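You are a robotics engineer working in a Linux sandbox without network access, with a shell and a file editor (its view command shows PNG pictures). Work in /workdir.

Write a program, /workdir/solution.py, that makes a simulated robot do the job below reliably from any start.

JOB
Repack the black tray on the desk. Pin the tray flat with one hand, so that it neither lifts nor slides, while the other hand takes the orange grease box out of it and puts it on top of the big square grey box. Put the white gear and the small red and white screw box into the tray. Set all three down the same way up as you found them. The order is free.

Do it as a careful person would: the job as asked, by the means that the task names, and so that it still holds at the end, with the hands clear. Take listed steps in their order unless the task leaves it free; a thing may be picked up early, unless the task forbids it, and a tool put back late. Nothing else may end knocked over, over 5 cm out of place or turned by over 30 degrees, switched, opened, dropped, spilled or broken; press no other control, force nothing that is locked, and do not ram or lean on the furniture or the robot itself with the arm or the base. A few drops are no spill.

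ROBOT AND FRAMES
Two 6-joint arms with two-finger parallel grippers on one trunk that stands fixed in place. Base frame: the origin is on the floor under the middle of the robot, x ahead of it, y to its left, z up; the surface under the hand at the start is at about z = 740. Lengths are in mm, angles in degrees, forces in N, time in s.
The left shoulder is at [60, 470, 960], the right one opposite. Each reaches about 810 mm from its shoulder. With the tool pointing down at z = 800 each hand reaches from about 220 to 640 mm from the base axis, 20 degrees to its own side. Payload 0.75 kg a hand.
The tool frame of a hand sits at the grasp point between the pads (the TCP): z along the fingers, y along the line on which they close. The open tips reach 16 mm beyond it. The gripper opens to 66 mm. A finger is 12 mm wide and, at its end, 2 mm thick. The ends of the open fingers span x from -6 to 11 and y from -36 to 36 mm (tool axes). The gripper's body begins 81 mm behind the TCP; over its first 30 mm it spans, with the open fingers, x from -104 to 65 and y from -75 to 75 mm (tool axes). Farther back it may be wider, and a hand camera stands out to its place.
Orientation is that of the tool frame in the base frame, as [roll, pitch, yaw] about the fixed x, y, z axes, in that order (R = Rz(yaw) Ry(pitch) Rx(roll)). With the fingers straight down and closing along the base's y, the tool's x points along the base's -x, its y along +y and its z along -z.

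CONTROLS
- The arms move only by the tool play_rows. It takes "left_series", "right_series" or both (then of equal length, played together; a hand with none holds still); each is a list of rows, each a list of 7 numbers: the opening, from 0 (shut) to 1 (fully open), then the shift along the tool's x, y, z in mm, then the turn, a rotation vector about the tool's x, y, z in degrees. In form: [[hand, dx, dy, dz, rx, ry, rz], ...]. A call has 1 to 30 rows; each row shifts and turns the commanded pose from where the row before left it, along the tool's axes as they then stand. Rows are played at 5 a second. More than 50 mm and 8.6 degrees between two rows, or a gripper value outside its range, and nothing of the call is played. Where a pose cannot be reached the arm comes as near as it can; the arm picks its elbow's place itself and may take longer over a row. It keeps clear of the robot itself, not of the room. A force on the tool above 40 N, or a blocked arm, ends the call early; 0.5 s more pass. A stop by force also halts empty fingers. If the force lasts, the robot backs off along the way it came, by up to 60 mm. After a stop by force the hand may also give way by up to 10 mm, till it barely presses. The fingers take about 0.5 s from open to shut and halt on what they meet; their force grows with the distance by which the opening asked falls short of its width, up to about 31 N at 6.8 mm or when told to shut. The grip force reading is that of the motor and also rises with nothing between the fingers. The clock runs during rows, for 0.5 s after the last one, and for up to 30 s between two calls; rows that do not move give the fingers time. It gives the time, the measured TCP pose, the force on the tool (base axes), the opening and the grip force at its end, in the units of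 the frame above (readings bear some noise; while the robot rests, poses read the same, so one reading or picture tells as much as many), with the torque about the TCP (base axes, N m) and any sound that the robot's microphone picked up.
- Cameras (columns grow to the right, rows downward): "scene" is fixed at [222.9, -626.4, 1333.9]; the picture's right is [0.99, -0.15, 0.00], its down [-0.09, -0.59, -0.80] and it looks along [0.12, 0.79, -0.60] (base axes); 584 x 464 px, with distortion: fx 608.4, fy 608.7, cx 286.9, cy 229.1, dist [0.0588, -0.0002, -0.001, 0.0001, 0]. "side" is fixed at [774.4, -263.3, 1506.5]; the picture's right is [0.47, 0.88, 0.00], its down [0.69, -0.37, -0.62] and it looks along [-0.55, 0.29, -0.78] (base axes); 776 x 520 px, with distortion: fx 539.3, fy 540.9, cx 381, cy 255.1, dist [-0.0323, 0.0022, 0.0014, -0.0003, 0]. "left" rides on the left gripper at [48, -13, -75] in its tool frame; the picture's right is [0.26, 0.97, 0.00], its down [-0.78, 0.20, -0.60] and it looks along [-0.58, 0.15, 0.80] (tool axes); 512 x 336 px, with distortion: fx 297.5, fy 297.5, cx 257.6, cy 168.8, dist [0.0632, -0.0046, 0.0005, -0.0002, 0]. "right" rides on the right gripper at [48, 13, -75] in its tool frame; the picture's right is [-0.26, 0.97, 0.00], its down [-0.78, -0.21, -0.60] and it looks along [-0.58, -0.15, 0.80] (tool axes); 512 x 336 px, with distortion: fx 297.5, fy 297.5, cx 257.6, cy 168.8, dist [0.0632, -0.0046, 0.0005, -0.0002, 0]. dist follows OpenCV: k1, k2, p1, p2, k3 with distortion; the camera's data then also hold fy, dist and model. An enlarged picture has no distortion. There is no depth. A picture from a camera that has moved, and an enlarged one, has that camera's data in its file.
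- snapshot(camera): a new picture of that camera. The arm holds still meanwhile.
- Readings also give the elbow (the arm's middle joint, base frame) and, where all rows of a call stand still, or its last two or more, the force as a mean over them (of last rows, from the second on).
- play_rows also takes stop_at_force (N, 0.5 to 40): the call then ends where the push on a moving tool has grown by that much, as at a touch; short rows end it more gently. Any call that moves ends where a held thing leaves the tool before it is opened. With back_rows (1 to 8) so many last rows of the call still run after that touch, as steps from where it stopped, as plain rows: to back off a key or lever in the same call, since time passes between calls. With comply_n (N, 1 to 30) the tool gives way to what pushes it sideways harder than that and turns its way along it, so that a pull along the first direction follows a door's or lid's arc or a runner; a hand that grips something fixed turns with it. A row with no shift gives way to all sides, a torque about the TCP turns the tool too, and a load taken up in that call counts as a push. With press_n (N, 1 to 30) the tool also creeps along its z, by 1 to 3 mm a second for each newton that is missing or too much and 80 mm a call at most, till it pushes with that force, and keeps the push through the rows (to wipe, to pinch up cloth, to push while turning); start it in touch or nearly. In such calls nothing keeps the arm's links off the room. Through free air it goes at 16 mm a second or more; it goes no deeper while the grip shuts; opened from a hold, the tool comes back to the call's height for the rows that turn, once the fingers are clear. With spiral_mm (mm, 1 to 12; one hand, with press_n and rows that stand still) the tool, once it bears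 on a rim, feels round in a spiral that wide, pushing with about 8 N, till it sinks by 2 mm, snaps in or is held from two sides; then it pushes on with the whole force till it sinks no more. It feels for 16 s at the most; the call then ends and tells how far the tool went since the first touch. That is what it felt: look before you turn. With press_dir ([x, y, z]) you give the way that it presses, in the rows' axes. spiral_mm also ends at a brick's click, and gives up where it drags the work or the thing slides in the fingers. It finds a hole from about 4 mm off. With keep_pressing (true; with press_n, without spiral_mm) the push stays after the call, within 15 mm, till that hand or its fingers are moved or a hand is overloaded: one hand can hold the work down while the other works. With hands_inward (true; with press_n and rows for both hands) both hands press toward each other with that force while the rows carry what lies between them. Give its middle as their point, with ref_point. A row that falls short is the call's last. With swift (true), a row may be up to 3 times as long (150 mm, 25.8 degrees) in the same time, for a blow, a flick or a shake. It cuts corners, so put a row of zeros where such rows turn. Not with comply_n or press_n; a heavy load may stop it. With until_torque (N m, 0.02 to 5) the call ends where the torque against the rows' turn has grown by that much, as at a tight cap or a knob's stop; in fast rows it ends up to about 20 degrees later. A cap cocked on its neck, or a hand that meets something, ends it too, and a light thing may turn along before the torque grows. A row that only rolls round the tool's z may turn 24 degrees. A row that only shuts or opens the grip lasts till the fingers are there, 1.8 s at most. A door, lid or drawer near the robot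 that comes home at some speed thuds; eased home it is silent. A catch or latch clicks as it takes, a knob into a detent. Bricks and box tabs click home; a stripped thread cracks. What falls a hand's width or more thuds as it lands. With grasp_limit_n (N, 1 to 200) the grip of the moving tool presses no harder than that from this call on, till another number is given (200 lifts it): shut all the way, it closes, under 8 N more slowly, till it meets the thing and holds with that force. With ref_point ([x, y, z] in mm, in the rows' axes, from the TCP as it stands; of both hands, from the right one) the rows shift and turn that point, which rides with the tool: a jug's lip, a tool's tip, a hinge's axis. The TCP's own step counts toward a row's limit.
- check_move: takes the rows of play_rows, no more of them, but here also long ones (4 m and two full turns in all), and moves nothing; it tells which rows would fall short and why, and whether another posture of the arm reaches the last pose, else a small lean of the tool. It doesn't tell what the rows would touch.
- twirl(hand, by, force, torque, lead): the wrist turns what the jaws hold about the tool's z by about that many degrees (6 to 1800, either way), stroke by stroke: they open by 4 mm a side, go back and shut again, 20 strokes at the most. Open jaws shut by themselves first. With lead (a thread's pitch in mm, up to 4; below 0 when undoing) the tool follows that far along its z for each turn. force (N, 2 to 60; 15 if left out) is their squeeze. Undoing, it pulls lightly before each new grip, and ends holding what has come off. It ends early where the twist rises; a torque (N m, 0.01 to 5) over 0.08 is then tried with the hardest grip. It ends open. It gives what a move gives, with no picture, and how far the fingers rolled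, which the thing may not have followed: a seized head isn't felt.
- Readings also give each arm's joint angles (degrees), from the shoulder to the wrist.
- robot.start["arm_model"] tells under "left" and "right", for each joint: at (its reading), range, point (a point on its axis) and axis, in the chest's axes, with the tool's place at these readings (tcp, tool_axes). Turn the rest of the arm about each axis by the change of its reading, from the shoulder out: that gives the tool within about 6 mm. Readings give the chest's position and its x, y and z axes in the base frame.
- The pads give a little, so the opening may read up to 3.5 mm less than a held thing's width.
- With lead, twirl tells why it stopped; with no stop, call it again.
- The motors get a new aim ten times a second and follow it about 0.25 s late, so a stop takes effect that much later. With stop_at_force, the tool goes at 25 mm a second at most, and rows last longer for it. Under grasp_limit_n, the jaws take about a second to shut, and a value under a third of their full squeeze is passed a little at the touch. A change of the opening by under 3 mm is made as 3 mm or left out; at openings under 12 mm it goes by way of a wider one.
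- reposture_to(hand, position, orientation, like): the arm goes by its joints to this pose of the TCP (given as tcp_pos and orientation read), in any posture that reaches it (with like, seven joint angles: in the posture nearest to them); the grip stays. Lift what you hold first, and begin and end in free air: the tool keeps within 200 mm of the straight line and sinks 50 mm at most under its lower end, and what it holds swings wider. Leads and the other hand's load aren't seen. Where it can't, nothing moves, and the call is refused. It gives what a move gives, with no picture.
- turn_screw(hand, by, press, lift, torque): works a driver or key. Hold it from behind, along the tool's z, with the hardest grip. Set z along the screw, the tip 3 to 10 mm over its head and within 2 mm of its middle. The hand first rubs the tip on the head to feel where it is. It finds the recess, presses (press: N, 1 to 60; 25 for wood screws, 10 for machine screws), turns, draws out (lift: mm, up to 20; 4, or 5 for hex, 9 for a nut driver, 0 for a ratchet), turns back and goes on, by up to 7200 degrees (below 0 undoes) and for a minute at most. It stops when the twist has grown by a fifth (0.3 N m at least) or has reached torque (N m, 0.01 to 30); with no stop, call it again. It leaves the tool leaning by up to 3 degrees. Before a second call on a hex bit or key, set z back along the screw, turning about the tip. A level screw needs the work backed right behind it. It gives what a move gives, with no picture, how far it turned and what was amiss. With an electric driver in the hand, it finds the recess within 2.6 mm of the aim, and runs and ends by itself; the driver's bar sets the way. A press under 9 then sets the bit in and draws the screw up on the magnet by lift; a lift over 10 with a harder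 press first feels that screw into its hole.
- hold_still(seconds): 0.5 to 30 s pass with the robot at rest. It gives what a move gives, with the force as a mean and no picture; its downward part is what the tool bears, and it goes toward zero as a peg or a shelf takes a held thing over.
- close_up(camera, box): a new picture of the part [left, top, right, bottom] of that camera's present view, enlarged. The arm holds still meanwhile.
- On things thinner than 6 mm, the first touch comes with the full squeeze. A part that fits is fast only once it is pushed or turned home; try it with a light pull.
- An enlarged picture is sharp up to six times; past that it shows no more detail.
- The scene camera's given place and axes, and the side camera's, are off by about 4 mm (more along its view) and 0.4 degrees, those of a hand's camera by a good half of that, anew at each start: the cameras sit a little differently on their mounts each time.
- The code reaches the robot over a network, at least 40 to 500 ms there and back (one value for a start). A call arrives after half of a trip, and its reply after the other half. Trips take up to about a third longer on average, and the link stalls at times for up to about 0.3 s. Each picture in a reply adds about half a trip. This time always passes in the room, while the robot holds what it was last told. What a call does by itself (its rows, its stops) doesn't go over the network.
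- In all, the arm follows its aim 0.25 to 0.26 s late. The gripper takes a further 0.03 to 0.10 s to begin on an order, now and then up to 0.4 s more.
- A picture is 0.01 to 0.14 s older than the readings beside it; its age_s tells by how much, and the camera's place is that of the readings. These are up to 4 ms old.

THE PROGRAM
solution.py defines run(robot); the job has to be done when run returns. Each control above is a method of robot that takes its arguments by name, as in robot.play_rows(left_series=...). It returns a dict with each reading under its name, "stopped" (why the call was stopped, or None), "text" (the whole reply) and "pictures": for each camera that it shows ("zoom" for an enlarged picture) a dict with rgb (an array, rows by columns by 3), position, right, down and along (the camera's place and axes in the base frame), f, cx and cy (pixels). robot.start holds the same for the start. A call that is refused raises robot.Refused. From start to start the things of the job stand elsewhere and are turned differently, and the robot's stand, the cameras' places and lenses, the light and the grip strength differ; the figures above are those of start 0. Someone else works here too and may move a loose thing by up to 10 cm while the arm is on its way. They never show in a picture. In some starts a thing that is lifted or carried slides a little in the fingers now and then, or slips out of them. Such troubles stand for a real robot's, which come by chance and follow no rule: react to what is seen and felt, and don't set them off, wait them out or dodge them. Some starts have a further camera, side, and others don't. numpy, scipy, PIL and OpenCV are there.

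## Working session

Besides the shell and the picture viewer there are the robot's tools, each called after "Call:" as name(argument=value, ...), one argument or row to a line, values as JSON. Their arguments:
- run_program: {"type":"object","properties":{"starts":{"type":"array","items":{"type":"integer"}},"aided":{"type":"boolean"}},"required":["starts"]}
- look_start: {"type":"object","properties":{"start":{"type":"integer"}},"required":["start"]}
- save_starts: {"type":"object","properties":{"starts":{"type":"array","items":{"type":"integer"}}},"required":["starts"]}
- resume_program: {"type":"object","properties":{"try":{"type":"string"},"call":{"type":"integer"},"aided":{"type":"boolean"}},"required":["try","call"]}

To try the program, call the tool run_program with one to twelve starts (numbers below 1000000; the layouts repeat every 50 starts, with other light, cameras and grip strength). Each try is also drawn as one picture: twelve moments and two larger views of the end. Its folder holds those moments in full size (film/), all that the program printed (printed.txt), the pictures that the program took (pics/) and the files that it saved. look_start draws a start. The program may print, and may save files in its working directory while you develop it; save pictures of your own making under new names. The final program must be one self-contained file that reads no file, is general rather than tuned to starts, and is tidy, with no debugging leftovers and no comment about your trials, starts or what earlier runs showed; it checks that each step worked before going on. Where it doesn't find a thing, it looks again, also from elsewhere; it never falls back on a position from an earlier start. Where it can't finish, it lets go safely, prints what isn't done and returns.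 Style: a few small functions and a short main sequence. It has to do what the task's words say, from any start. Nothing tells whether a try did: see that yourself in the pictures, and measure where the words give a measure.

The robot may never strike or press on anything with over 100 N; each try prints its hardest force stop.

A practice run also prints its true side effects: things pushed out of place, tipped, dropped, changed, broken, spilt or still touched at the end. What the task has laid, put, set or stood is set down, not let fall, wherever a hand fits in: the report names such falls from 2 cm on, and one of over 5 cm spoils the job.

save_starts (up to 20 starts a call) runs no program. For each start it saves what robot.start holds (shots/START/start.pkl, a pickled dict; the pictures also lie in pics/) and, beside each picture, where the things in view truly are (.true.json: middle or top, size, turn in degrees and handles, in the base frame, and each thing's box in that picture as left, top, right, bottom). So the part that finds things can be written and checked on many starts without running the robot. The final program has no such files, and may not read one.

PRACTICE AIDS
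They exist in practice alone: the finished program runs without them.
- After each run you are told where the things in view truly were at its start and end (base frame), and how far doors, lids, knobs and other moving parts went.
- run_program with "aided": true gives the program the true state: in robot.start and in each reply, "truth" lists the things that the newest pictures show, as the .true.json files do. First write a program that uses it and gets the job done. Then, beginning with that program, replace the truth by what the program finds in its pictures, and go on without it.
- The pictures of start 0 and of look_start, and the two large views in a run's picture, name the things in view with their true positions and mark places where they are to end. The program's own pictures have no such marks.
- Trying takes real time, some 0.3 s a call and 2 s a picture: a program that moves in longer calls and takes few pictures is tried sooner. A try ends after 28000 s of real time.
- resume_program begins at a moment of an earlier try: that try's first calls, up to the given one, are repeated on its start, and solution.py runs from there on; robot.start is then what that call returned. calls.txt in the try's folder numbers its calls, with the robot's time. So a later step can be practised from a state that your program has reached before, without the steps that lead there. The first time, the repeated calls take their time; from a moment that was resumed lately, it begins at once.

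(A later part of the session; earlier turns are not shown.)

```bash
cd /workdir/dev; cat build.sh; sh build.sh clean; wc -l ../solution.py; grep -n "DBG\|hook\|truth\|open(\|pickle\|imwrite\|savez" ../solution.py; python -m py_compile ../solution.py && echo ok; cp ../solution.py final_v2.py; diff final_v1.py final_v2.py
```

```text
cd /workdir/dev; cat p/a_geo.py p/b_vis.py p/c_arm.py p/d_plan.py p/e_job.py > main.py
if [ "$1" = clean ]; then grep -v '#DBG' main.py > ../solution.py; else cat main.py hooks.py > ../solution.py; fi
python -m py_compile ../solution.py && wc -l main.py; rm -rf ../__pycache__
1174 main.py
1170 ../solution.py
ok
176,178c176,180
<             zone(-290, -120, -512, -342, 960, 85),                      # plush cat: head,
<             zone(-300, -25, -1000, -362, 900, 80),                      # body
<             zone(-350, -245, -447, -322, 790, 40)]                      # and paw
---
>             zone(-187, -63, -140, -122, 752),                           # bodkin
>             zone(-265, -155, -495, -385, 955, 55),                      # plush cat: head,
>             zone(-262, -90, -525, -375, 865, 75),                       # chest,
>             zone(-315, -60, -1000, -440, 900, 60),                      # body
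>             replace(zone(-290, -182, -396, -348, 790, 24), yaw=-52)]    # and paw
854c856
< def vantage(arm, thing, distance, obstacles):
---
> def vantage(arm, thing, distance, obstacles, tilts=(-10, 5, 20)):
856c858
<     heading, tilt, far = grid(np.arange(-180, 180, 20), [-10, 5, 20], np.array([.8, 1, 1.25, 1.6]) * distance).T
---
>     heading, tilt, far = grid(np.arange(-180, 180, 20), tilts, np.array([.8, 1, 1.25, 1.6]) * distance).T
971a974,979
> def glance(cell, arm, name):
>     """Look at a thing with the hand slanted, to learn how the readings of its wrist err."""
>     cell.travel(arm, vantage(arm, cell.world.thing(name), 200, cell.obstacles(arm=arm), tilts=[35]))
>     align(cell.view(arm.name))
> 
> 
1042,1043c1050,1051
<     arm.move(pose + 25 * UP, 8)
<     arm.move(pose + 10 * UP, 6)
---
>     arm.move(pose + 30 * UP, 8)
>     arm.move(pose + 16 * UP, 6)
1045c1053
<     if abs(arm.pose()[2] - pose[2]) > 14:
---
>     if not -14 < arm.pose()[2] - pose[2] < 24:
1069a1078
>     glance(cell, right, GREASE)
```

```bash
cd /workdir; sed -n 1,420p solution.py
```

```text
"""Repack the tray: pin it, move the grease box onto the grey box, put the gear and the screw box in.

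Lengths are in mm, angles in degrees. A pose of a hand is [x, y, z, heading, lean, tilt]: the
fingers hang down, close across the heading, and swing toward the heading by the tilt.
"""
from copy import copy, deepcopy
from dataclasses import dataclass, replace
from functools import cached_property

import cv2
import numpy as np
from scipy.spatial.distance import cdist
from scipy.spatial.transform import Rotation

DESK = 740.
OPEN = 66.
TIPS = 16.      # beyond the TCP
UP = np.array([0, 0, 1., 0, 0, 0])
CROSS = {name: np.cross(np.eye(3), axis) for name, axis in zip('XYZ', np.eye(3))}


class Setback(Exception):
    """A step did not work."""


class Overload(Setback):
    """A force stopped a hand."""


# ---------------------------------------------------------------- shapes

def rot(axes, *angles):
    """Rotation matrices for turns about the named axes in a row; the angles may be arrays."""
    R = np.eye(3)
    for axis, angle in zip(axes, angles):
        K, a = CROSS[axis], np.radians(angle)[..., None, None]
        R = R @ (np.eye(3) + np.sin(a) * K + (1 - np.cos(a)) * (K @ K))
    return R


def tool_axes(pose):
    return rot('ZXY', pose[..., 3], pose[..., 4], 180 - pose[..., 5])


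def pose_of(tcp, axes):
    angles = Rotation.from_matrix(axes.reshape(-1, 3, 3)).as_euler('ZXY', degrees=True)
    heading, lean, pitch = angles.T.reshape(3, *tcp.shape[:-1])
    return np.concatenate([tcp, np.stack([heading, lean, wrap(180 - pitch)], -1)], -1)


def wrap(angle, period=360):
    return (angle + period / 2) % period - period / 2


def grid(*values):
    """All combinations of the values, one to a row."""
    return np.stack(np.meshgrid(*values, indexing='ij'), -1).reshape(-1, len(values)).astype(float)


@dataclass(frozen=True)
class Block:
    """A prism with rounded corners, hollow if it has a wall. Its own axes start in the middle of its foot."""
    size: tuple
    x: float = 0.
    y: float = 0.
    foot: float = DESK
    yaw: float = 0.
    corner: float = 0.
    wall: float = 0.
    name: str = ''
    lean: float = 0.
    tilt: float = 0.

    @cached_property
    def axes(self):
        return rot('ZXY', self.yaw, self.lean, self.tilt)

    @property
    def origin(self):
        return np.array([self.x, self.y, self.foot])

    @property
    def top(self):
        return self.foot + self.size[2]

    @property
    def dip(self):
        """How far its lowest corner lies under the middle of its foot."""
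        return np.abs(self.axes[2, :2]) @ self.size[:2] / 2

    @property
    def seat(self):
        """The height at which things stand in or on it."""
        return self.foot + (self.wall or self.size[2])

    def place(self, points):
        return points @ self.axes.T + self.origin

    def local(self, points):
        return (points - self.origin) @ self.axes

    def place_hand(self, holds):
        return pose_of(self.place(holds[..., :3]), self.axes @ tool_axes(holds))

    def local_hand(self, poses):
        return pose_of(self.local(poses[..., :3]), self.axes.T @ tool_axes(poses))

    def held_at(self, pose, hold):
        """Where it is when a hand at this pose has this hold on it."""
        axes = tool_axes(pose) @ tool_axes(hold).T
        yaw, lean, tilt = Rotation.from_matrix(axes).as_euler('ZXY', degrees=True)
        x, y, foot = pose[:3] - axes @ hold[:3]
        return replace(self, x=x, y=y, foot=foot, yaw=yaw, lean=lean, tilt=tilt)

    def corners(self):
        return grid([-.5, 0, .5], [-.5, 0, .5], [0, 1]) * self.size

    def margin(self, q):
        """How far points in its own axes lie outside its footprint."""
        u, v = (np.abs(q[..., k]) - self.size[k] / 2 + self.corner for k in range(2))
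        return np.hypot(np.maximum(u, 0), np.maximum(v, 0)) + np.minimum(np.maximum(u, v), 0) - self.corner

    def outside(self, points):
        return self.margin(self.local(points))

    def distance(self, points):
        q = self.local(points)
        u = np.abs(self.margin(q) + self.wall / 2) - self.wall / 2 if self.wall else self.margin(q)
        v = np.maximum(-q[..., 2], q[..., 2] - self.size[2])
        return np.hypot(np.maximum(u, 0), np.maximum(v, 0)) + np.minimum(np.maximum(u, v), 0)


@dataclass
class Balls:
    centres: np.ndarray
    radii: np.ndarray
    name: str = 'arm'

    def grown(self, margin):
        return replace(self, radii=self.radii + margin)

    def distance(self, p):
        radii = np.broadcast_to(self.radii, self.centres.shape[:-1]).ravel()
        return (cdist(p.reshape(-1, 3), self.centres.reshape(-1, 3)) - radii).min(1).reshape(p.shape[:-1])


TRAY, GREASE, GREY, SCREWS, GEAR = 'tray', 'grease box', 'grey box', 'screw box', 'gear'
SHAPES = {GREY: Block((115, 115, 40), name=GREY),
          SCREWS: Block((70, 50, 25), foot=DESK + 3, name=SCREWS),
          GREASE: Block((40, 100, 34), foot=DESK + 4, name=GREASE),
          GEAR: Block((52, 52, 12), foot=DESK + 3, corner=26, name=GEAR),
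          TRAY: Block((195, 170, 32), corner=10, wall=4, name=TRAY)}


def landmark(tray):
    """The middle of the tray's far wall. The robot's stand varies, so the room is measured from there."""
    return tray.place(tray.corners())[:, 0].max(), tray.y


def relay(x, y):
    """A free patch of the desk that both hands reach. The edge of the mat runs across its middle."""
    return Block((160, 280, 3), x - 268, y - 98)


def furniture(x, y):
    """Zones to keep out of."""
    def zone(x0, x1, y0, y1, top, corner=0, foot=DESK):
        return Block((x1 - x0, y1 - y0, top - foot), x + (x0 + x1) / 2, y + (y0 + y1) / 2, foot, 0, corner)
    return [Block((3000, 3000, 100), foot=DESK - 100),                  # desk
            Block((440, 1230, 55), -35, 0, 780),                        # the robot's platform
            zone(-146, 245, 123, 470, 1300),                            # printer
            zone(-188, -130, 150, 190, 1110, foot=980),                 # its handle
            zone(-165, 260, 106, 480, 785),                             # its plinth
            zone(10, 210, -141, 59, 905, 100),                          # whisky stand
            zone(45, 175, -106, 24, 1130, 65),                          # decanter
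            zone(-187, -63, -140, -122, 752),                           # bodkin
            zone(-265, -155, -495, -385, 955, 55),                      # plush cat: head,
            zone(-262, -90, -525, -375, 865, 75),                       # chest,
            zone(-315, -60, -1000, -440, 900, 60),                      # body
            replace(zone(-290, -182, -396, -348, 790, 24), yaw=-52)]    # and paw


# ---------------------------------------------------------------- seeing

# The upper faces as patches (half width, from, to, colour), and the mix of colours that shows each best.
FACES = {GREY: [(58, -58, 58, (212, 200, 180)), (58, 26, 58, (142, 146, 150)), (47, 32, 49, (190, 190, 190)),
                (49, -15, 15, (100, 95, 88)), (44, -46, -28, (180, 170, 153))],
         GREASE: [(20, -50, 50, (232, 155, 80)), (20, 22, 50, (243, 130, 52)), (17, -6, 6, (125, 90, 55)),
                  (15, -38, -25, (205, 140, 78))],
         SCREWS: [(35, -25, 25, (245, 240, 230)), (35, 11, 25, (210, 100, 95)), (20, -8, 8, (125, 122, 118)),
                  (25, -19, -12, (210, 205, 197))],
         GEAR: [(26, -26, 26, (225, 218, 205))]}
MIXES = {GREY: (0, .5, .5), GREASE: (1, 0, -.5), SCREWS: (0, 1, 0), GEAR: (0, .5, .5), TRAY: (1, 0, -.5)}
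PACKED = np.array([-62, 10, 0])     # the tray's middle, seen from a grease box that is packed along an end wall
SYMMETRY = {GREY: 90, GREASE: 180, SCREWS: 180, GEAR: 30, TRAY: 180}
HANDS = 'left', 'right'

# What is unknown, and by how much: a camera's turn and shift on its mount; for a hand also the errors of
# its joint readings and the shift of its shoulder; and a thing's turn and place.
FIXED_CAMERA = [.4, .4, .4, 3.5, 3.5, 6]
HAND_CAMERA = [.25, .25, .25, 2.5, 2.5, 3.5] + [.6, .5, .6, 4, 1.8, 3] + [4, 4, 4]
DOUBTS = {'scene': FIXED_CAMERA, 'side': FIXED_CAMERA, **dict.fromkeys(HANDS, HAND_CAMERA), **dict.fromkeys(SHAPES, [1] * 6)}
SLOTS = {name: np.arange(end - len(DOUBTS[name]), end) for name, end in zip(DOUBTS, np.cumsum([*map(len, DOUBTS.values())]))}


class World:
    """One Gaussian over all that is unknown."""

    def __init__(self):
        root = np.diag(np.concatenate([*DOUBTS.values()]))
        for hand in HANDS:      # the readings of waist and forearm err in ways that nearly cancel at the fingertips
            root[SLOTS[hand][6], SLOTS[hand][9]] = -1.1
        self.mean, self.cov, self.known = np.zeros(len(root)), root @ root.T, set()

    def error(self, camera, state=None):
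        return (self.mean if state is None else state)[SLOTS[camera]]

    def thing(self, name, state=None):
        lean, tilt, yaw, x, y, lowest = (self.mean if state is None else state)[SLOTS[name]]
        thing = replace(SHAPES[name], x=x, y=y, yaw=yaw, lean=lean, tilt=tilt)
        return replace(thing, foot=lowest + thing.dip)

    def things(self, but=None):
        return [self.thing(name) for name in SHAPES if name in self.known and name != but]

    def put(self, thing, doubt, wobble=.05, height=1):
        """Forget what was known of a thing, and believe it to be here."""
        slot = SLOTS[thing.name]
        self.mean[slot] = thing.lean, thing.tilt, thing.yaw, thing.x, thing.y, thing.foot - thing.dip
        self.cov[slot], self.cov[:, slot] = 0, 0
        self.cov[slot, slot] = np.array([wobble, wobble, doubt, doubt, doubt, height])**2
        self.known.add(thing.name)

    def drift(self, hand, amount):
        """The errors of an arm's readings change a little as it moves, and more under a load."""
        slot = SLOTS[hand][6:]
        self.cov[slot, slot] += (amount * np.array([.3, .3, .3, 1, 1, 1, 3, 3, 3]))**2


class View:
    """A picture, with the parts of the robot that may stand in its way."""

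    def __init__(self, world, camera, picture, arms):
        self.world, self.camera, self.picture = world, camera, picture
        self.arm = next((copy(arm) for arm in arms if arm.name == camera), None)
        gain = np.clip(225 / np.percentile(picture['rgb'][..., 0], 98), 1, 1.4)
        self.image = cv2.GaussianBlur((picture['rgb'] * gain).astype(np.float32), (0, 0), .7)
        self.mount = picture['position'], np.array([picture[key] for key in ('right', 'down', 'along')]).T
        if self.arm:
            tcp, axes, _ = self.arm.forward(self.arm.q)
            self.mount = (self.mount[0] - tcp) @ axes, axes.T @ self.mount[1]
        hiding = [arm.shape() for arm in arms]
        self.hiding = Balls(self.local(np.vstack([b.centres for b in hiding])), np.hstack([b.radii for b in hiding]) + 1.5)

    def frame(self, state=None):
        """The camera's true place and axes."""
        error, (eye, axes) = self.world.error(self.camera, state), self.mount
        if self.arm:
            tcp, tool, _ = self.arm.truly(self.arm.q, state)
            eye, axes = tcp + tool @ eye, tool @ axes
        return eye + axes @ error[3:6], axes @ Rotation.from_rotvec(error[:3], degrees=True).as_matrix()

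    def local(self, points, state=None):
        eye, axes = self.frame(state)
        return (points - eye) @ axes

    def pixels(self, points, state=None):
        p, lens = self.local(points, state), self.picture
        u = p[..., :2] / np.maximum(p[..., 2:], 1)
        r = np.minimum((u * u).sum(-1, keepdims=True), 3)
        return u * (1 + lens['dist'][0] * r + lens['dist'][1] * r * r) * [lens['f'], lens['fy']] + [lens['cx'], lens['cy']]

    def colours(self, pixels):
        flat = pixels.reshape(len(pixels), -1, 2).astype(np.float32)
        return cv2.remap(self.image, flat, None, cv2.INTER_LINEAR, borderMode=cv2.BORDER_REPLICATE).reshape(*pixels.shape[:-1], 3)

    def shows(self, points, blocks=(), state=None):
        """Which points are in the picture and hidden neither by the robot nor by the blocks."""
        u, rays = self.pixels(points, state), self.local(points, state)
        seen = ((u > 3) & (u < np.array(self.image.shape[1::-1]) - 4)).all(-1)
        far = np.linalg.norm(rays, axis=-1, keepdims=True)
        centres, radii = self.hiding.centres, self.hiding.radii
        ahead = rays / far @ centres.T
        seen &= ~(((centres**2).sum(1) - ahead**2 < radii**2) & (ahead > radii) & (ahead < far)).any(-1)
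        back = (self.frame(state)[0] - points) / far
        for block in blocks:
            seen &= block.distance(points + np.multiply.outer(np.arange(3, 90, 3), back)).min(0) > -.2
        return seen


def smear(image, kernel):
    return cv2.filter2D(image.astype(np.float32), -1, kernel.astype(np.float32), borderType=cv2.BORDER_CONSTANT)


def slopes(image):
    """The gradient of a picture, as complex numbers."""
    down, right = np.gradient(cv2.GaussianBlur(image, (0, 0), .8), axis=(0, 1))
    return down + 1j * right


def overlap(field, pattern):
    return smear(field.real, pattern.real) + smear(field.imag, pattern.imag)


def paint(name, points):
    """How a thing and its surroundings look from above, at points in its own axes."""
    rgb = np.zeros(points.shape)
    for half, low, high, colour in FACES[name]:
        rgb[(np.abs(points[..., 0]) <= half) & (points[..., 1] >= low) & (points[..., 1] <= high)] = colour
    rgb[SHAPES[name].margin(points) > -2.5 * (name == GEAR)] = 80, 70, 60
    return rgb


def match_face(view, thing, ground, patch, yaws):
    """For each yaw, a map of how well the print on a thing's upper face fits."""
    def outlines(rgb):
        return slopes(np.sqrt(np.abs(rgb @ MIXES[thing.name])))
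    rgb, seen = view.colours(view.pixels(ground)), view.shows(ground)
    directions = seen * outlines(rgb) / np.hypot(np.abs(outlines(rgb)), .25)
    core = np.linalg.norm(patch, axis=-1) < min(thing.size[:2]) / 2.2
    mean = np.abs(smear(rgb * seen[..., None], core) / (smear(seen, core)[..., None] + 1e-3))
    cast = np.log((mean + 25) / (paint(thing.name, patch)[core].mean(0) + 25))
    likeness = np.exp(-cast.var(-1) / .25**2 - (cast.mean(-1) / .8)**2)
    for yaw in yaws:
        pattern = outlines(paint(thing.name, patch @ rot('Z', yaw)))
        yield likeness * overlap(directions, pattern / np.abs(pattern).sum())


def match_walls(view, tray, ground, patch, yaws):
    """For each yaw, a map of how well the upper and lower edges of the tray's walls fit round a dark floor."""
    others = view.world.things(but=TRAY)
    lines, bright = 0, 1
    for layer in ground, ground - [0, 0, tray.top - tray.seat]:
        rgb, seen = view.colours(view.pixels(layer)), view.shows(layer, others)
        slope = slopes(np.log(rgb + 10))
        lines += seen * (slope**2).mean(-1) / ((np.abs(slope)**2).mean(-1) + .04**2)
        bright = np.minimum(bright, seen * np.maximum(rgb @ MIXES[TRAY] / 25 - 2, 0))
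    for yaw in yaws:
        margin = tray.margin(patch @ rot('Z', yaw))
        band, floor = np.exp(-(margin / 3 + 1)**2), margin < -6
        score = overlap(lines, band * (slopes(margin) / 3)**2 / band.sum() / 2) - smear(bright, floor / floor.sum())
        for box in others:      # of two near fits, take the one that has the grease box packed along a wall
            if box.name == GREASE and abs(wrap(box.yaw - yaw, 180)) < 5:
                score += .2 * np.exp(-((ground - box.place(PACKED))[..., :2]**2).sum(-1) / 6**2)
        yield score


def search(view, thing, reach):
    """Match a thing against the picture as if seen from above; yields the best places."""
    def square(half):
        return grid(*[np.arange(-half, half + 1) * 3] * 2, 0).reshape(2 * half + 1, -1, 3)
    rim = int(np.hypot(*thing.size[:2]) / 6) + 3
    rise = thing.axes[:, 2] * thing.size[2]
    ground = square(int(reach / 3) + rim) + thing.origin + rise
    yaws = {GEAR: [0], TRAY: np.arange(0, 180, 3)}.get(thing.name, np.arange(0, 360, 7.5))
    scores = np.array(list((match_walls if thing.wall else match_face)(view, thing, ground, square(rim), yaws)))
    scores, ground = scores[:, rim:-rim, rim:-rim], ground[rim:-rim, rim:-rim]
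    for _ in range(1 if thing.wall else 5):
        k, i, j = np.unravel_index(scores.argmax(), scores.shape)
        if scores[k, i, j] > (.5 if thing.wall else .35):
            yield replace(thing, x=ground[i, j, 0] - rise[0], y=ground[i, j, 1] - rise[1], yaw=yaws[k])
        scores[:, np.linalg.norm(ground - ground[i, j], axis=-1) < 20] = 0


def edges(thing, eye):
    """Short pieces of a thing's upper and lower outline that can be seen from a point, clockwise in its own axes."""
    if thing.name == GEAR:
        angles = -(np.arange(0, 390, 30)[:, None] + [-10, -3.5, 3.5, 10]).ravel()[:49]
        teeth = np.resize([20.5, 26, 26, 20.5], (49, 1)) * rot('Z', angles)[..., 0] + [0, 0, thing.size[2]]
        return np.stack([teeth[:-1], teeth[1:]], 1)
    halves = [(thing.size[k % 2] / 2, thing.size[1 - k % 2] / 2 - thing.corner) for k in range(4)]
    lines = [np.linspace([a, b, 0], [a, -b, 0], int(b / 5) + 1) @ rot('Z', -90 * k) for k, (a, b) in enumerate(halves)]
    pieces = np.vstack([np.stack([line[:-1], line[1:]], 1) for line in lines])
    facing = np.cross(pieces[:, 1] - pieces[:, 0], thing.local(eye) - pieces[:, 0])[:, 2] > 0
    if not thing.wall:
        return np.vstack([pieces + [0, 0, thing.size[2]], pieces[facing]])
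    inner = pieces * (1 - 2 * thing.wall / np.array(thing.size))
    rim = (pieces + inner) / 2 + [0, 0, thing.size[2]]
    return np.vstack([rim, pieces[facing] + [0, 0, 1], inner[~facing] + [0, 0, thing.wall]])


def fit(view, world, guess):
    """Pull a thing's outline onto the picture's edges. Gives the share that fits and the new mean and covariance."""
    name = guess.name
    free = np.r_[SLOTS[view.camera], SLOTS[name]]
    prior, state = np.linalg.inv(world.cov), world.mean.copy()
    state[SLOTS[name][3:5]] = guess.x, guess.y
    state[SLOTS[name][2]] += wrap(guess.yaw - state[SLOTS[name][2]], SYMMETRY[name])
    pieces = edges(world.thing(name, state), view.frame()[0])

    def middles(state):
        return view.pixels(world.thing(name, state).place(pieces.mean(1)), state)
    for span in np.array([9, 6, 4, 2.5, 2]) * (.6 if guess.corner else 1):
        thing = world.thing(name, state)
        points = thing.place(pieces)
        seen = view.shows(points.mean(1), world.things(but=name), state)
        start, end = np.moveaxis(view.pixels(points, state), 1, 0)
        normals = (end - start)[:, ::-1] * [1, -1] / (np.linalg.norm(end - start, axis=1, keepdims=True) + 1e-9)
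        scale = view.picture['f'] / np.linalg.norm(view.local(points.mean((0, 1)), state))
        offsets = np.linspace(-1.5, 1.5, 41) * max(span * scale, 2)
        across = normals[:, None, None]
        strips = np.linspace(start, end, 9, axis=1)[:, 1:-1, None] + offsets[:, None] * across
        step = np.sqrt(view.colours(strips + .8 * across)) - np.sqrt(view.colours(strips - .8 * across))
        strength = np.linalg.norm(step.mean(1), axis=-1) * (3 if name == TRAY else 1)
        peaks = (strength >= np.roll(strength, 1, 1)) & (strength >= np.roll(strength, -1, 1))
        best = (peaks * np.sqrt(strength) * np.exp(-(1.2 * offsets / offsets[-1])**2)).argmax(1)
        trust = seen * np.clip(strength[np.arange(len(best)), best] / 1.2, 0, 1)**2
        goals, noise = (start + end) / 2 + offsets[best, None] * normals, max(span * scale / 3, .7)
        now, J = middles(state), np.zeros((len(pieces), len(state)))
        for k in free:
            J[:, k] = ((middles(state + .02 * (np.arange(len(state)) == k)) - now) * normals).sum(1) / .02
        for _ in range(4):
            miss = ((goals - middles(state)) * normals).sum(1)
            weights = trust / (noise**2 + miss**2) / (10 if name == TRAY else 3)
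            cov = np.linalg.inv(J.T * weights @ J + prior)
            state = state + cov @ (J.T * weights @ miss - prior @ (state - world.mean))
    hits = trust * (np.abs(miss) < max(scale * (1 + guess.wall / 4), 1))
    return hits.sum() / max(seen.sum(), len(pieces) * (.6 if name == TRAY else .3)), state, cov
```

```bash
cd /workdir; sed -n 420,800p solution.py
```

```text
def mismatch(view, world, name, state):
    """How much the colours on a thing's upper face differ from its print, whichever way round it is."""
    thing, shape = world.thing(name, state), SHAPES[name]
    xs, ys = (np.arange(-side / 2, side / 2, 1.5) for side in shape.size[:2])
    points = grid(xs, ys, 0).reshape(len(xs), len(ys), 3)
    face = thing.place(points + [0, 0, shape.size[2]])
    seen = view.shows(face, world.things(but=name) + [thing], state) & (shape.margin(points) < -2 - shape.corner / 5)
    if seen.mean() < .15:
        return .3 if np.linalg.norm(thing.origin - view.world.thing(name).origin) < 10 else 1

    def tones(rgb):
        blurred = cv2.GaussianBlur(np.dstack([rgb, seen]) * seen[..., None].astype(float), (0, 0), 2)[seen]
        return np.log(25 + blurred[:, :3] / blurred[:, 3:])
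    actual = tones(view.colours(view.pixels(face, state)))
    differences = [actual - tones(paint(name, points @ rot('Z', yaw))) for yaw in range(0, 360, max(SYMMETRY[name], 90))]
    return min(np.hypot(d.std(), d.mean() / 5) for d in differences)


def suppositions(view, guess):
    """Beliefs to start a fit from: the thing stands where it did, it was moved, the hand's error has changed, it lies askew."""
    known, by_hand = guess.name in view.world.known, view.camera in HANDS
    for rank, possible in enumerate([known, True, known and by_hand, by_hand and guess.name not in (TRAY, GREY)]):
        if possible:
            belief = deepcopy(view.world)
            if rank % 2:
                belief.put(guess, 40, *[12, 2.5] * (rank == 3))
            if rank == 2:
                belief.drift(view.camera, 1)
            yield rank - (not known), belief


def recognise(view, thing, reach):
    """Look for a thing within reach of where it is thought to be, and take in what the picture tells."""
    world, name, best = view.world, thing.name, (.6, None)
    for guess in search(view, thing, reach) if reach else [thing]:
        for rank, belief in suppositions(view, guess):
            turns = (0, 10, 20) if name == GEAR else (0,)
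            fits = [fit(view, belief, replace(guess, yaw=guess.yaw + turn)) for turn in turns]
            share, mean, cov = max(fits, key=lambda result: result[0])
            surprise = (mean - belief.mean) @ np.linalg.solve(belief.cov, mean - belief.mean)
            wrong = 0 if name == TRAY else mismatch(view, belief, name, mean)
            if share - wrong - .05 * rank > best[0] and surprise < 30:
                best = share - wrong - .05 * rank, (mean, cov, belief.known)
            if best[0] > .76:
                break
        if best[0] > .7:
            break
    if best[1]:
        world.mean, world.cov, world.known = best[1]
    return bool(best[1])


def align(view, but=()):
    """Learn a camera's errors from the known boxes and the tray, as far as it shows them."""
    for thing in view.world.things():
        if thing.name not in (GEAR, *but) and view.shows(thing.place(thing.corners())).mean() > .6:
            recognise(view, view.world.thing(thing.name), 45)


# ---------------------------------------------------------------- arms

UPPER_ARM, FOREARM, TOOL, ELBOW_KINK = 305.85, 300., 200., 11.23
JOINT_RANGE = np.array([[-30, -70, 30, -160, 5, -172], [130, 70, 160, 160, 124, 172]])
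DEAD_BAND = np.array([.15, 1.15, .45, .17, .22, .17])      # how far each joint trails its command
BLOCKED = 12.                                               # the risk of a pose that hits something
STRAIGHT = 46.                                              # below this elbow angle, friction can stop the arm
PIN_FORCE = 8
STILL = [[0.] * 6]


def steps(tcp, axes):
    """The shifts and turns, in the tool's axes, from each pose to the next."""
    back = np.swapaxes(axes[:-1], 1, 2)
    return (back @ np.diff(tcp, axis=0)[..., None])[..., 0], Rotation.from_matrix(back @ axes[1:]).as_rotvec(degrees=True)


class Arm:
    def __init__(self, robot, world, name):
        self.robot, self.world, self.name = robot, world, name
        self.side = 1 if name == 'right' else -1
        self.shoulder = np.array([60., -470 * self.side, 960])
        self.slack, self.opening = np.zeros(6), OPEN
        self.partner, self.pushing = None, False
        self.held = self.hold = None       # the thing in the fingers, and the hand's pose in that thing's axes
        self.taken_at = None
        self.note(robot.start)

    def note(self, reply):
        """Take in the readings."""
        self.width = reply[self.name + '_gripper_width']
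        axes = Rotation.from_euler('xyz', reply[self.name + '_orientation'], degrees=True).as_matrix()
        self.q = self.inverse(np.array(reply[self.name + '_tcp_pos']), axes)

    def forward(self, q):
        """The TCP, the tool's axes and the elbow at these joint angles."""
        waist, shoulder, elbow, roll, pitch, spin = np.moveaxis(q, -1, 0)
        joint = self.shoulder + UPPER_ARM * rot('ZY', self.side * waist, shoulder + ELBOW_KINK)[..., 2]
        forearm = rot('ZY', self.side * waist, shoulder + elbow)
        axes = forearm @ rot('ZYZ', self.side * roll, pitch, self.side * spin)
        return joint + FOREARM * forearm[..., 2] + TOOL * axes[..., 2], axes, joint

    def inverse(self, tcp, axes):
        def acos(c):
            return np.degrees(np.arccos(np.clip(c, -1, 1)))

        def atan(y, x):
            return self.side * np.degrees(np.arctan2(y, x))
        wrist = tcp - TOOL * axes[..., 2] - self.shoulder
        d = np.linalg.norm(wrist, axis=-1)
        waist = atan(wrist[..., 1], wrist[..., 0])
        shoulder = acos(wrist[..., 2] / d) - acos((UPPER_ARM**2 + d**2 - FOREARM**2) / (2 * UPPER_ARM * d)) - ELBOW_KINK
        elbow = acos((d**2 - UPPER_ARM**2 - FOREARM**2) / (2 * UPPER_ARM * FOREARM)) + ELBOW_KINK
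        W = rot('YZ', -shoulder - elbow, -self.side * waist) @ axes
        return np.stack([waist, shoulder, elbow, atan(W[..., 1, 2], W[..., 0, 2]), acos(W[..., 2, 2]),
                         atan(W[..., 2, 1], -W[..., 2, 0])], -1)

    def truly(self, q, state=None):
        """The same as forward, with the errors of the readings allowed for."""
        error = self.world.error(self.name, state)
        tcp, axes, elbow = self.forward(q + error[6:12])
        return tcp + error[12:], axes, elbow

    def joints(self, poses):
        """The joint readings at which the hand truly has these poses."""
        error = self.world.error(self.name)
        return self.inverse(poses[..., :3] - error[12:], tool_axes(poses)) - error[6:12]

    def poses(self, q):
        return self.unwound(pose_of(*self.truly(q)[:2]))

    def pose(self):
        return self.poses(self.q)

    def unwound(self, poses):
        """The same poses with headings between which the wrist can turn."""
        wrist = poses[..., :3] - TOOL * tool_axes(poses)[..., 2] - self.shoulder
        ahead = np.degrees(np.arctan2(wrist[..., 1], wrist[..., 0]))
        poses = poses.copy()
        poses[..., 3] = ahead + wrap(poses[..., 3] - ahead)
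        return poses

    def balls(self, poses, width, load=()):
        """Balls that cover the fingers (the first 24), the hand, its load and the arm."""
        hand = [(a * (4 + .07 * s), b * (width / 2 + 1.5 + .18 * s), 16 - s, 1.5 + .18 * s)
                for s, a, b in grid([2, 12, 24, 38, 55, 72], [-1, 1], [-1, 1])]
        hand += [(x, y, -89, 15) for x, y in grid([-11, 7], np.linspace(-62, 62, 6))]
        hand += [(50, 13 * self.side, -82, 13), (30, 13 * self.side, -86, 9), (-88, -10, -117, 27), (-88, 10, -117, 27),
                 (-52, 0, -120, 22), (-12, 0, -122, 32), (0, 0, -160, 34), (0, 0, -205, 42)]
        hand = np.array(hand + [(*point, 0) for point in load])
        centres = poses[..., None, :3] + hand[:, :3] @ np.swapaxes(tool_axes(poses), -1, -2)
        tcp, axes, elbow = self.truly(self.joints(poses))
        links = [np.linspace(elbow, end, 6, axis=-2) for end in (tcp - TOOL * axes[..., 2], self.shoulder)]
        return Balls(np.concatenate([centres, *links], -2), np.r_[hand[:, 3], 45, 40, 36, 34, 34, 40, [50] * 6])

    def holds(self):
        return bool(self.held) and self.width > min(self.held.size[:2]) - 12

    def shape(self):
        return self.balls(self.pose(), self.width)

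    def risk(self, poses, width, obstacles, load=()):
        """Near 0 for a pose well clear of obstacles and joint limits, 1 for each graze, and steeply more beyond."""
        q = self.joints(poses)
        spare = np.minimum(q - JOINT_RANGE[0], JOINT_RANGE[1] - q).min(-1)
        balls = self.balls(poses[spare > 0], width, load)
        gaps = [1.5 * spare[spare > 0]]
        for obstacle in obstacles:
            gap = obstacle.distance(balls.centres) - balls.radii
            gaps += [gap[:, :12].min(1) + 3, gap[:, 12:].min(1) - 4]
        risk, gaps = 3 * BLOCKED - spare, np.array(gaps)
        risk[spare > 0] = np.where(gaps < 0, 1 - 2 * gaps, np.exp(-np.abs(gaps) / 8)).sum(0)
        return risk + np.exp((STRAIGHT - q[..., 2]) / 4).clip(0, BLOCKED / 2)

    def send(self, rows, **options):
        for k in range(0, len(rows), 30):
            series = [[self.opening / OPEN, *row] for row in rows[k:k + 30]]
            reply = self.robot.play_rows(**{self.name + '_series': series}, **options)
            self.note(reply)
            self.partner.note(reply)
            if reply['stopped']:
                self.slack, self.partner.slack = np.zeros((2, 6))
                raise (Overload if 'force' in reply['stopped'] else Setback)(reply['stopped'])
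            if 'out of reach' in reply['text']:
                raise Setback(f'the {self.name} hand falls short')

    def move(self, corners, step=25, pressing=False):
        """Go straight from corner to corner."""
        corners = np.vstack([self.pose(), corners])
        self.follow(np.linspace(corners[:-1], corners[1:], 80, axis=1).reshape(-1, 6), step, pressing)

    def lead(self, path):
        """Commands that take the joints along a path, each led by its dead band."""
        yield self.q + self.slack
        for q, change in zip(path[1:], np.diff(path, axis=0)):
            self.slack = np.clip(self.slack + 8 * change, -DEAD_BAND, DEAD_BAND)
            yield q + self.slack

    def follow(self, poses, step, pressing=False, tries=8):
        """Go along a path at so many mm a row.

        As a stretched arm draws in, its friction can read as a force that stops it. It then goes on from there.
        """
        path = self.joints(poses)
        aims = np.array(list(self.lead(path)))
        shifts, turns = (np.linalg.norm(part, axis=1) for part in steps(*self.forward(aims)[:2]))
        rows = np.cumsum(np.r_[0, np.maximum(shifts, 4 * turns) / step])
        marks = np.linspace(0, rows[-1], int(rows[-1]) + 2)
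        aims = np.array([np.interp(marks, rows, angles) for angles in aims.T]).T
        self.world.drift(self.name, min(np.abs(path[-1] - path[0]).max() / 200, .15))
        try:
            self.send(np.hstack(steps(*self.forward(aims)[:2])).tolist() + STILL)
        except Overload:
            if pressing or not tries or self.q[2] > min(STRAIGHT + 5, path[-1, 2] + 1):
                raise
            if self.partner.pushing:
                self.partner.press_down()
            self.follow(np.vstack([self.pose(), poses[np.abs(path - self.q).max(1).argmin():]]), step, tries=tries - 1)
        if pressing:
            self.slack = aims[-1] - self.q

    def sink(self, pose, below=0):
        """Go down to a pose, or so far below it, in short steps. False if the hand is held up before."""
        stride = np.clip(np.linalg.norm(pose[:2] - self.shoulder[:2]) / 50, 6.5, 9)      # a folded arm is stiffer
        while (height := self.pose()[2] - pose[2] + below) > 2.5:
            step = min(height, stride)
            self.move(pose + (height - below - step) * UP, 6, pressing=True)
            if step > 6 and height - (self.pose()[2] - pose[2] + below) < step / 3:
                return False
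            if step < 6:
                break
        return True

    def push_direction(self, slant):
        """Down, and a little toward the shoulder, since the arm gives way outward under an upward load."""
        inward = (self.shoulder - self.pose()[:3]) * [1, 1, 0]
        return np.r_[slant * inward / np.linalg.norm(inward), 0, 0, 0] - UP

    def press_down(self):
        """Press down until the hand sinks no more, and go on pressing until it rises."""
        self.pushing = True
        for _ in range(3):
            before, way = self.pose(), self.push_direction(.37)[:3]
            self.send(STILL * 8, press_n=PIN_FORCE, press_dir=(way @ tool_axes(before)).tolist(), keep_pressing=True)
            if before[2] - self.pose()[2] < 1.5:
                break

    def rise(self, height):
        """Go up by so much, in more than one go if the hand was pressing. A push ends briskly, so as not to drag."""
        way, step = (-self.push_direction(.5), 45) if self.pushing else (UP, 10)
        goal, self.pushing = self.pose() + height * way, False
        for _ in range(3):
            if self.pose()[2] < goal[2] - min(8, height / 2):
                self.move(goal, step)

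    def grip(self, opening):
        if opening != self.opening:
            self.opening = opening
            self.send(STILL * 3)


# ---------------------------------------------------------------- planning

GRIPS = {GREASE: (40, 50, 18), SCREWS: (50, OPEN, 9), GEAR: (50, OPEN, 1.5)}   # width, opening, height of the tips
BAYS = {SCREWS: 42, GEAR: -42}      # how far left of the tray's middle each is best put
HEADROOM = 16                       # between a carried thing and the edge that it passes over
ELBOW_ROOM = 7                      # kept between the arms on top of the usual margin
LIFT = 45
LET_GO = 10                         # how far the fingers open to release
DICE = np.random.default_rng(0)


@dataclass
class Plan:
    risk: float
    arm: Arm = None
    grasp: np.ndarray = None
    landing: np.ndarray = None
    obstacles: list = None
    pin: np.ndarray = None
    path: np.ndarray = None


def by_risk(option):
    return option.risk


def effort(start, end):
    return np.linalg.norm((end - start) * [1, 1, 1, 1.5, 3, 3], axis=-1)


def route(arm, start, goal, obstacles, width, load=(), like=None):
    """A path, bent at random until it is clear, and how much riskier it is than its ends.

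    A load goes in straight lines, so that it stays level; an empty hand goes by its joints.
    """
    ends = np.array([start, goal])
    inherent = np.linspace(*arm.risk(ends, width, obstacles, load), 37)
    spread = np.outer([0, 1, 1, 0], [50, 50, 10, 20, 0, 0] if len(load) else [8, 8, 10, 15, 15, 25])
    best = np.linspace(*(ends if len(load) else arm.joints(ends)), 4)
    if like is not None:
        best[1:3] = like[48], like[96]
    blend = np.array([np.interp(np.linspace(0, 3, 145), range(4), corner) for corner in np.eye(4)]).T
    as_poses = np.asarray if len(load) else arm.poses
    for turn, scale in enumerate([0] + [1, .5, 1, .25] * 5):
        corners = best + scale * spread * DICE.normal(size=(30 if scale else 1, 4, 6))
        corners[0] = best
        paths = as_poses(blend[::4] @ corners)
        risks, strides = arm.risk(paths, width, obstacles, load), np.abs(np.diff(arm.joints(paths), axis=1))
        extra = (risks - inherent).max(1) + BLOCKED * (strides.max((1, 2)) > 35)
        k = np.argmin(extra + risks.mean(1) + strides.sum((1, 2)) / 500)
        best = corners[k]
        if extra[k] < .15 + turn**2 / 100:
            break
    return as_poses(blend @ best), extra[k]


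def grasps(arm, thing):
    """Poses that take a thing across its narrow side, and how awkward each is."""
    turns = np.arange(0, 360, 30) if thing.corner else np.array([0, 180]) + 90 * (thing.size[1] > thing.size[0])
    slides = [0] if thing.corner else np.linspace(-1, 1, 5) * max(thing.size[:2]) / 5
    leans = {GREASE: np.arange(-20, 21, 5), SCREWS: [-8, 0, 8], GEAR: [0]}[thing.name]
    slide, turn, lean, tilt = grid(slides, turns, leans, np.arange(-28, 43, 7)).T
    axes = rot('ZXY', turn, lean, 180 - tilt)
    sine = np.sin(np.radians(tilt))
    tips = np.c_[(slide + 4 * sine)[:, None] * rot('Z', turn)[:, :2, 0], GRIPS[thing.name][2] + 5.5 * np.abs(sine)]
    poses = thing.place_hand(np.c_[tips - TIPS * axes[..., 2], turn, lean, tilt])
    return arm.unwound(poses), np.abs(slide) / 150 + np.abs(lean) / 7 + (tilt / 70)**2


def hold_on(thing, grasp):
    """The hand's pose in a thing's axes, once the fingers have shut and squared it."""
    hold = thing.local_hand(grasp)
    square = hold * [1, 1, 1, 1, 0, 1]
    square[:3] += TIPS * (tool_axes(hold) - tool_axes(square))[:, 2]
    return square


def load_of(thing, hold):
    """The corners of a held thing in the tool's axes."""
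    return (thing.corners() - hold[:3]) @ tool_axes(hold)


def spots(thing, target, neighbours):
    """Places (x, y, yaw) for a thing in or on the target, and how poor each is."""
    places = grid(*(np.linspace(-.3, .3, 11) * side for side in target.size[:2]), np.arange(0, 360, 15))
    places = np.c_[target.place(places * [1, 1, 0])[:, :2], places[:, 2] + target.yaw]
    rims = places[:, None] + thing.corners()[::2] * (.85 if thing.corner else 1) @ rot('Z', -places[:, 2])
    gaps = np.min([-target.outside(rims) - target.wall] + [other.outside(rims) for other in neighbours], (0, 2))
    x, y, yaw = places.T
    if target.name == GREY:
        return places[gaps > 2], ((np.hypot(x - target.x, y - target.y) / 40)**2 + (8 - gaps) / 20)[gaps > 2]
    if target.name == TRAY:
        poor = np.exp((9 - gaps) / 5) + ((y - target.y - BAYS[thing.name]) / 35)**2
    else:       # the relay: off the mat's edge, midway between the arms, a box pointing at the left shoulder
        gaps = np.minimum(gaps, np.abs(y - target.y) - 36)
        poor = np.exp((9 - gaps) / 10) / 2 + (np.hypot(x - target.x + 20, y) / 55)**2
        poor += (thing.name == SCREWS) * np.sin(np.radians(yaw + 60))**2
    return places[gaps > 9], poor[gaps > 9]


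def landing(arm, hold, thing, target, obstacles, near, stay=1 / 600):
    """The risk of the best pose in which to set down a held thing, and that pose."""
    places, poor = spots(thing, target, [other for other in obstacles if other.name in {*SHAPES} - {target.name}])
    if not len(places):
        return BLOCKED, near
    tcp = rot('Z', places[:, 2]) @ hold[:3] + np.c_[places[:, :2], np.full(len(places), target.seat)]
    poses = arm.unwound(np.c_[tcp, hold[3:] + places[:, 2:] * [1, 0, 0]])
    risk = arm.risk(poses, GRIPS[thing.name][0] + LET_GO, obstacles) + poor + effort(near, poses) * stay
    return risk.min(), poses[risk.argmin()]


def options(arm, thing, target, obstacles):
    """Ways for an arm to take a thing and set it on the target, as far as the two ends go."""
    poses, risk = grasps(arm, thing)
    risk += arm.risk(poses, GRIPS[thing.name][1], obstacles)
    risk[risk < BLOCKED] += arm.risk(poses[risk < BLOCKED] + LIFT * UP, GRIPS[thing.name][1], obstacles) / 2
    order = np.argsort(risk)[:np.sum(risk < min(risk.min() + 4, BLOCKED))]
    _, kinds = np.unique(poses[order, 5 if thing.corner else 3:].round(), axis=0, return_index=True)
    for k in order[np.sort(kinds)[:8]]:
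        more, pose = landing(arm, hold_on(thing, poses[k]), thing, target, obstacles, poses[k])
```

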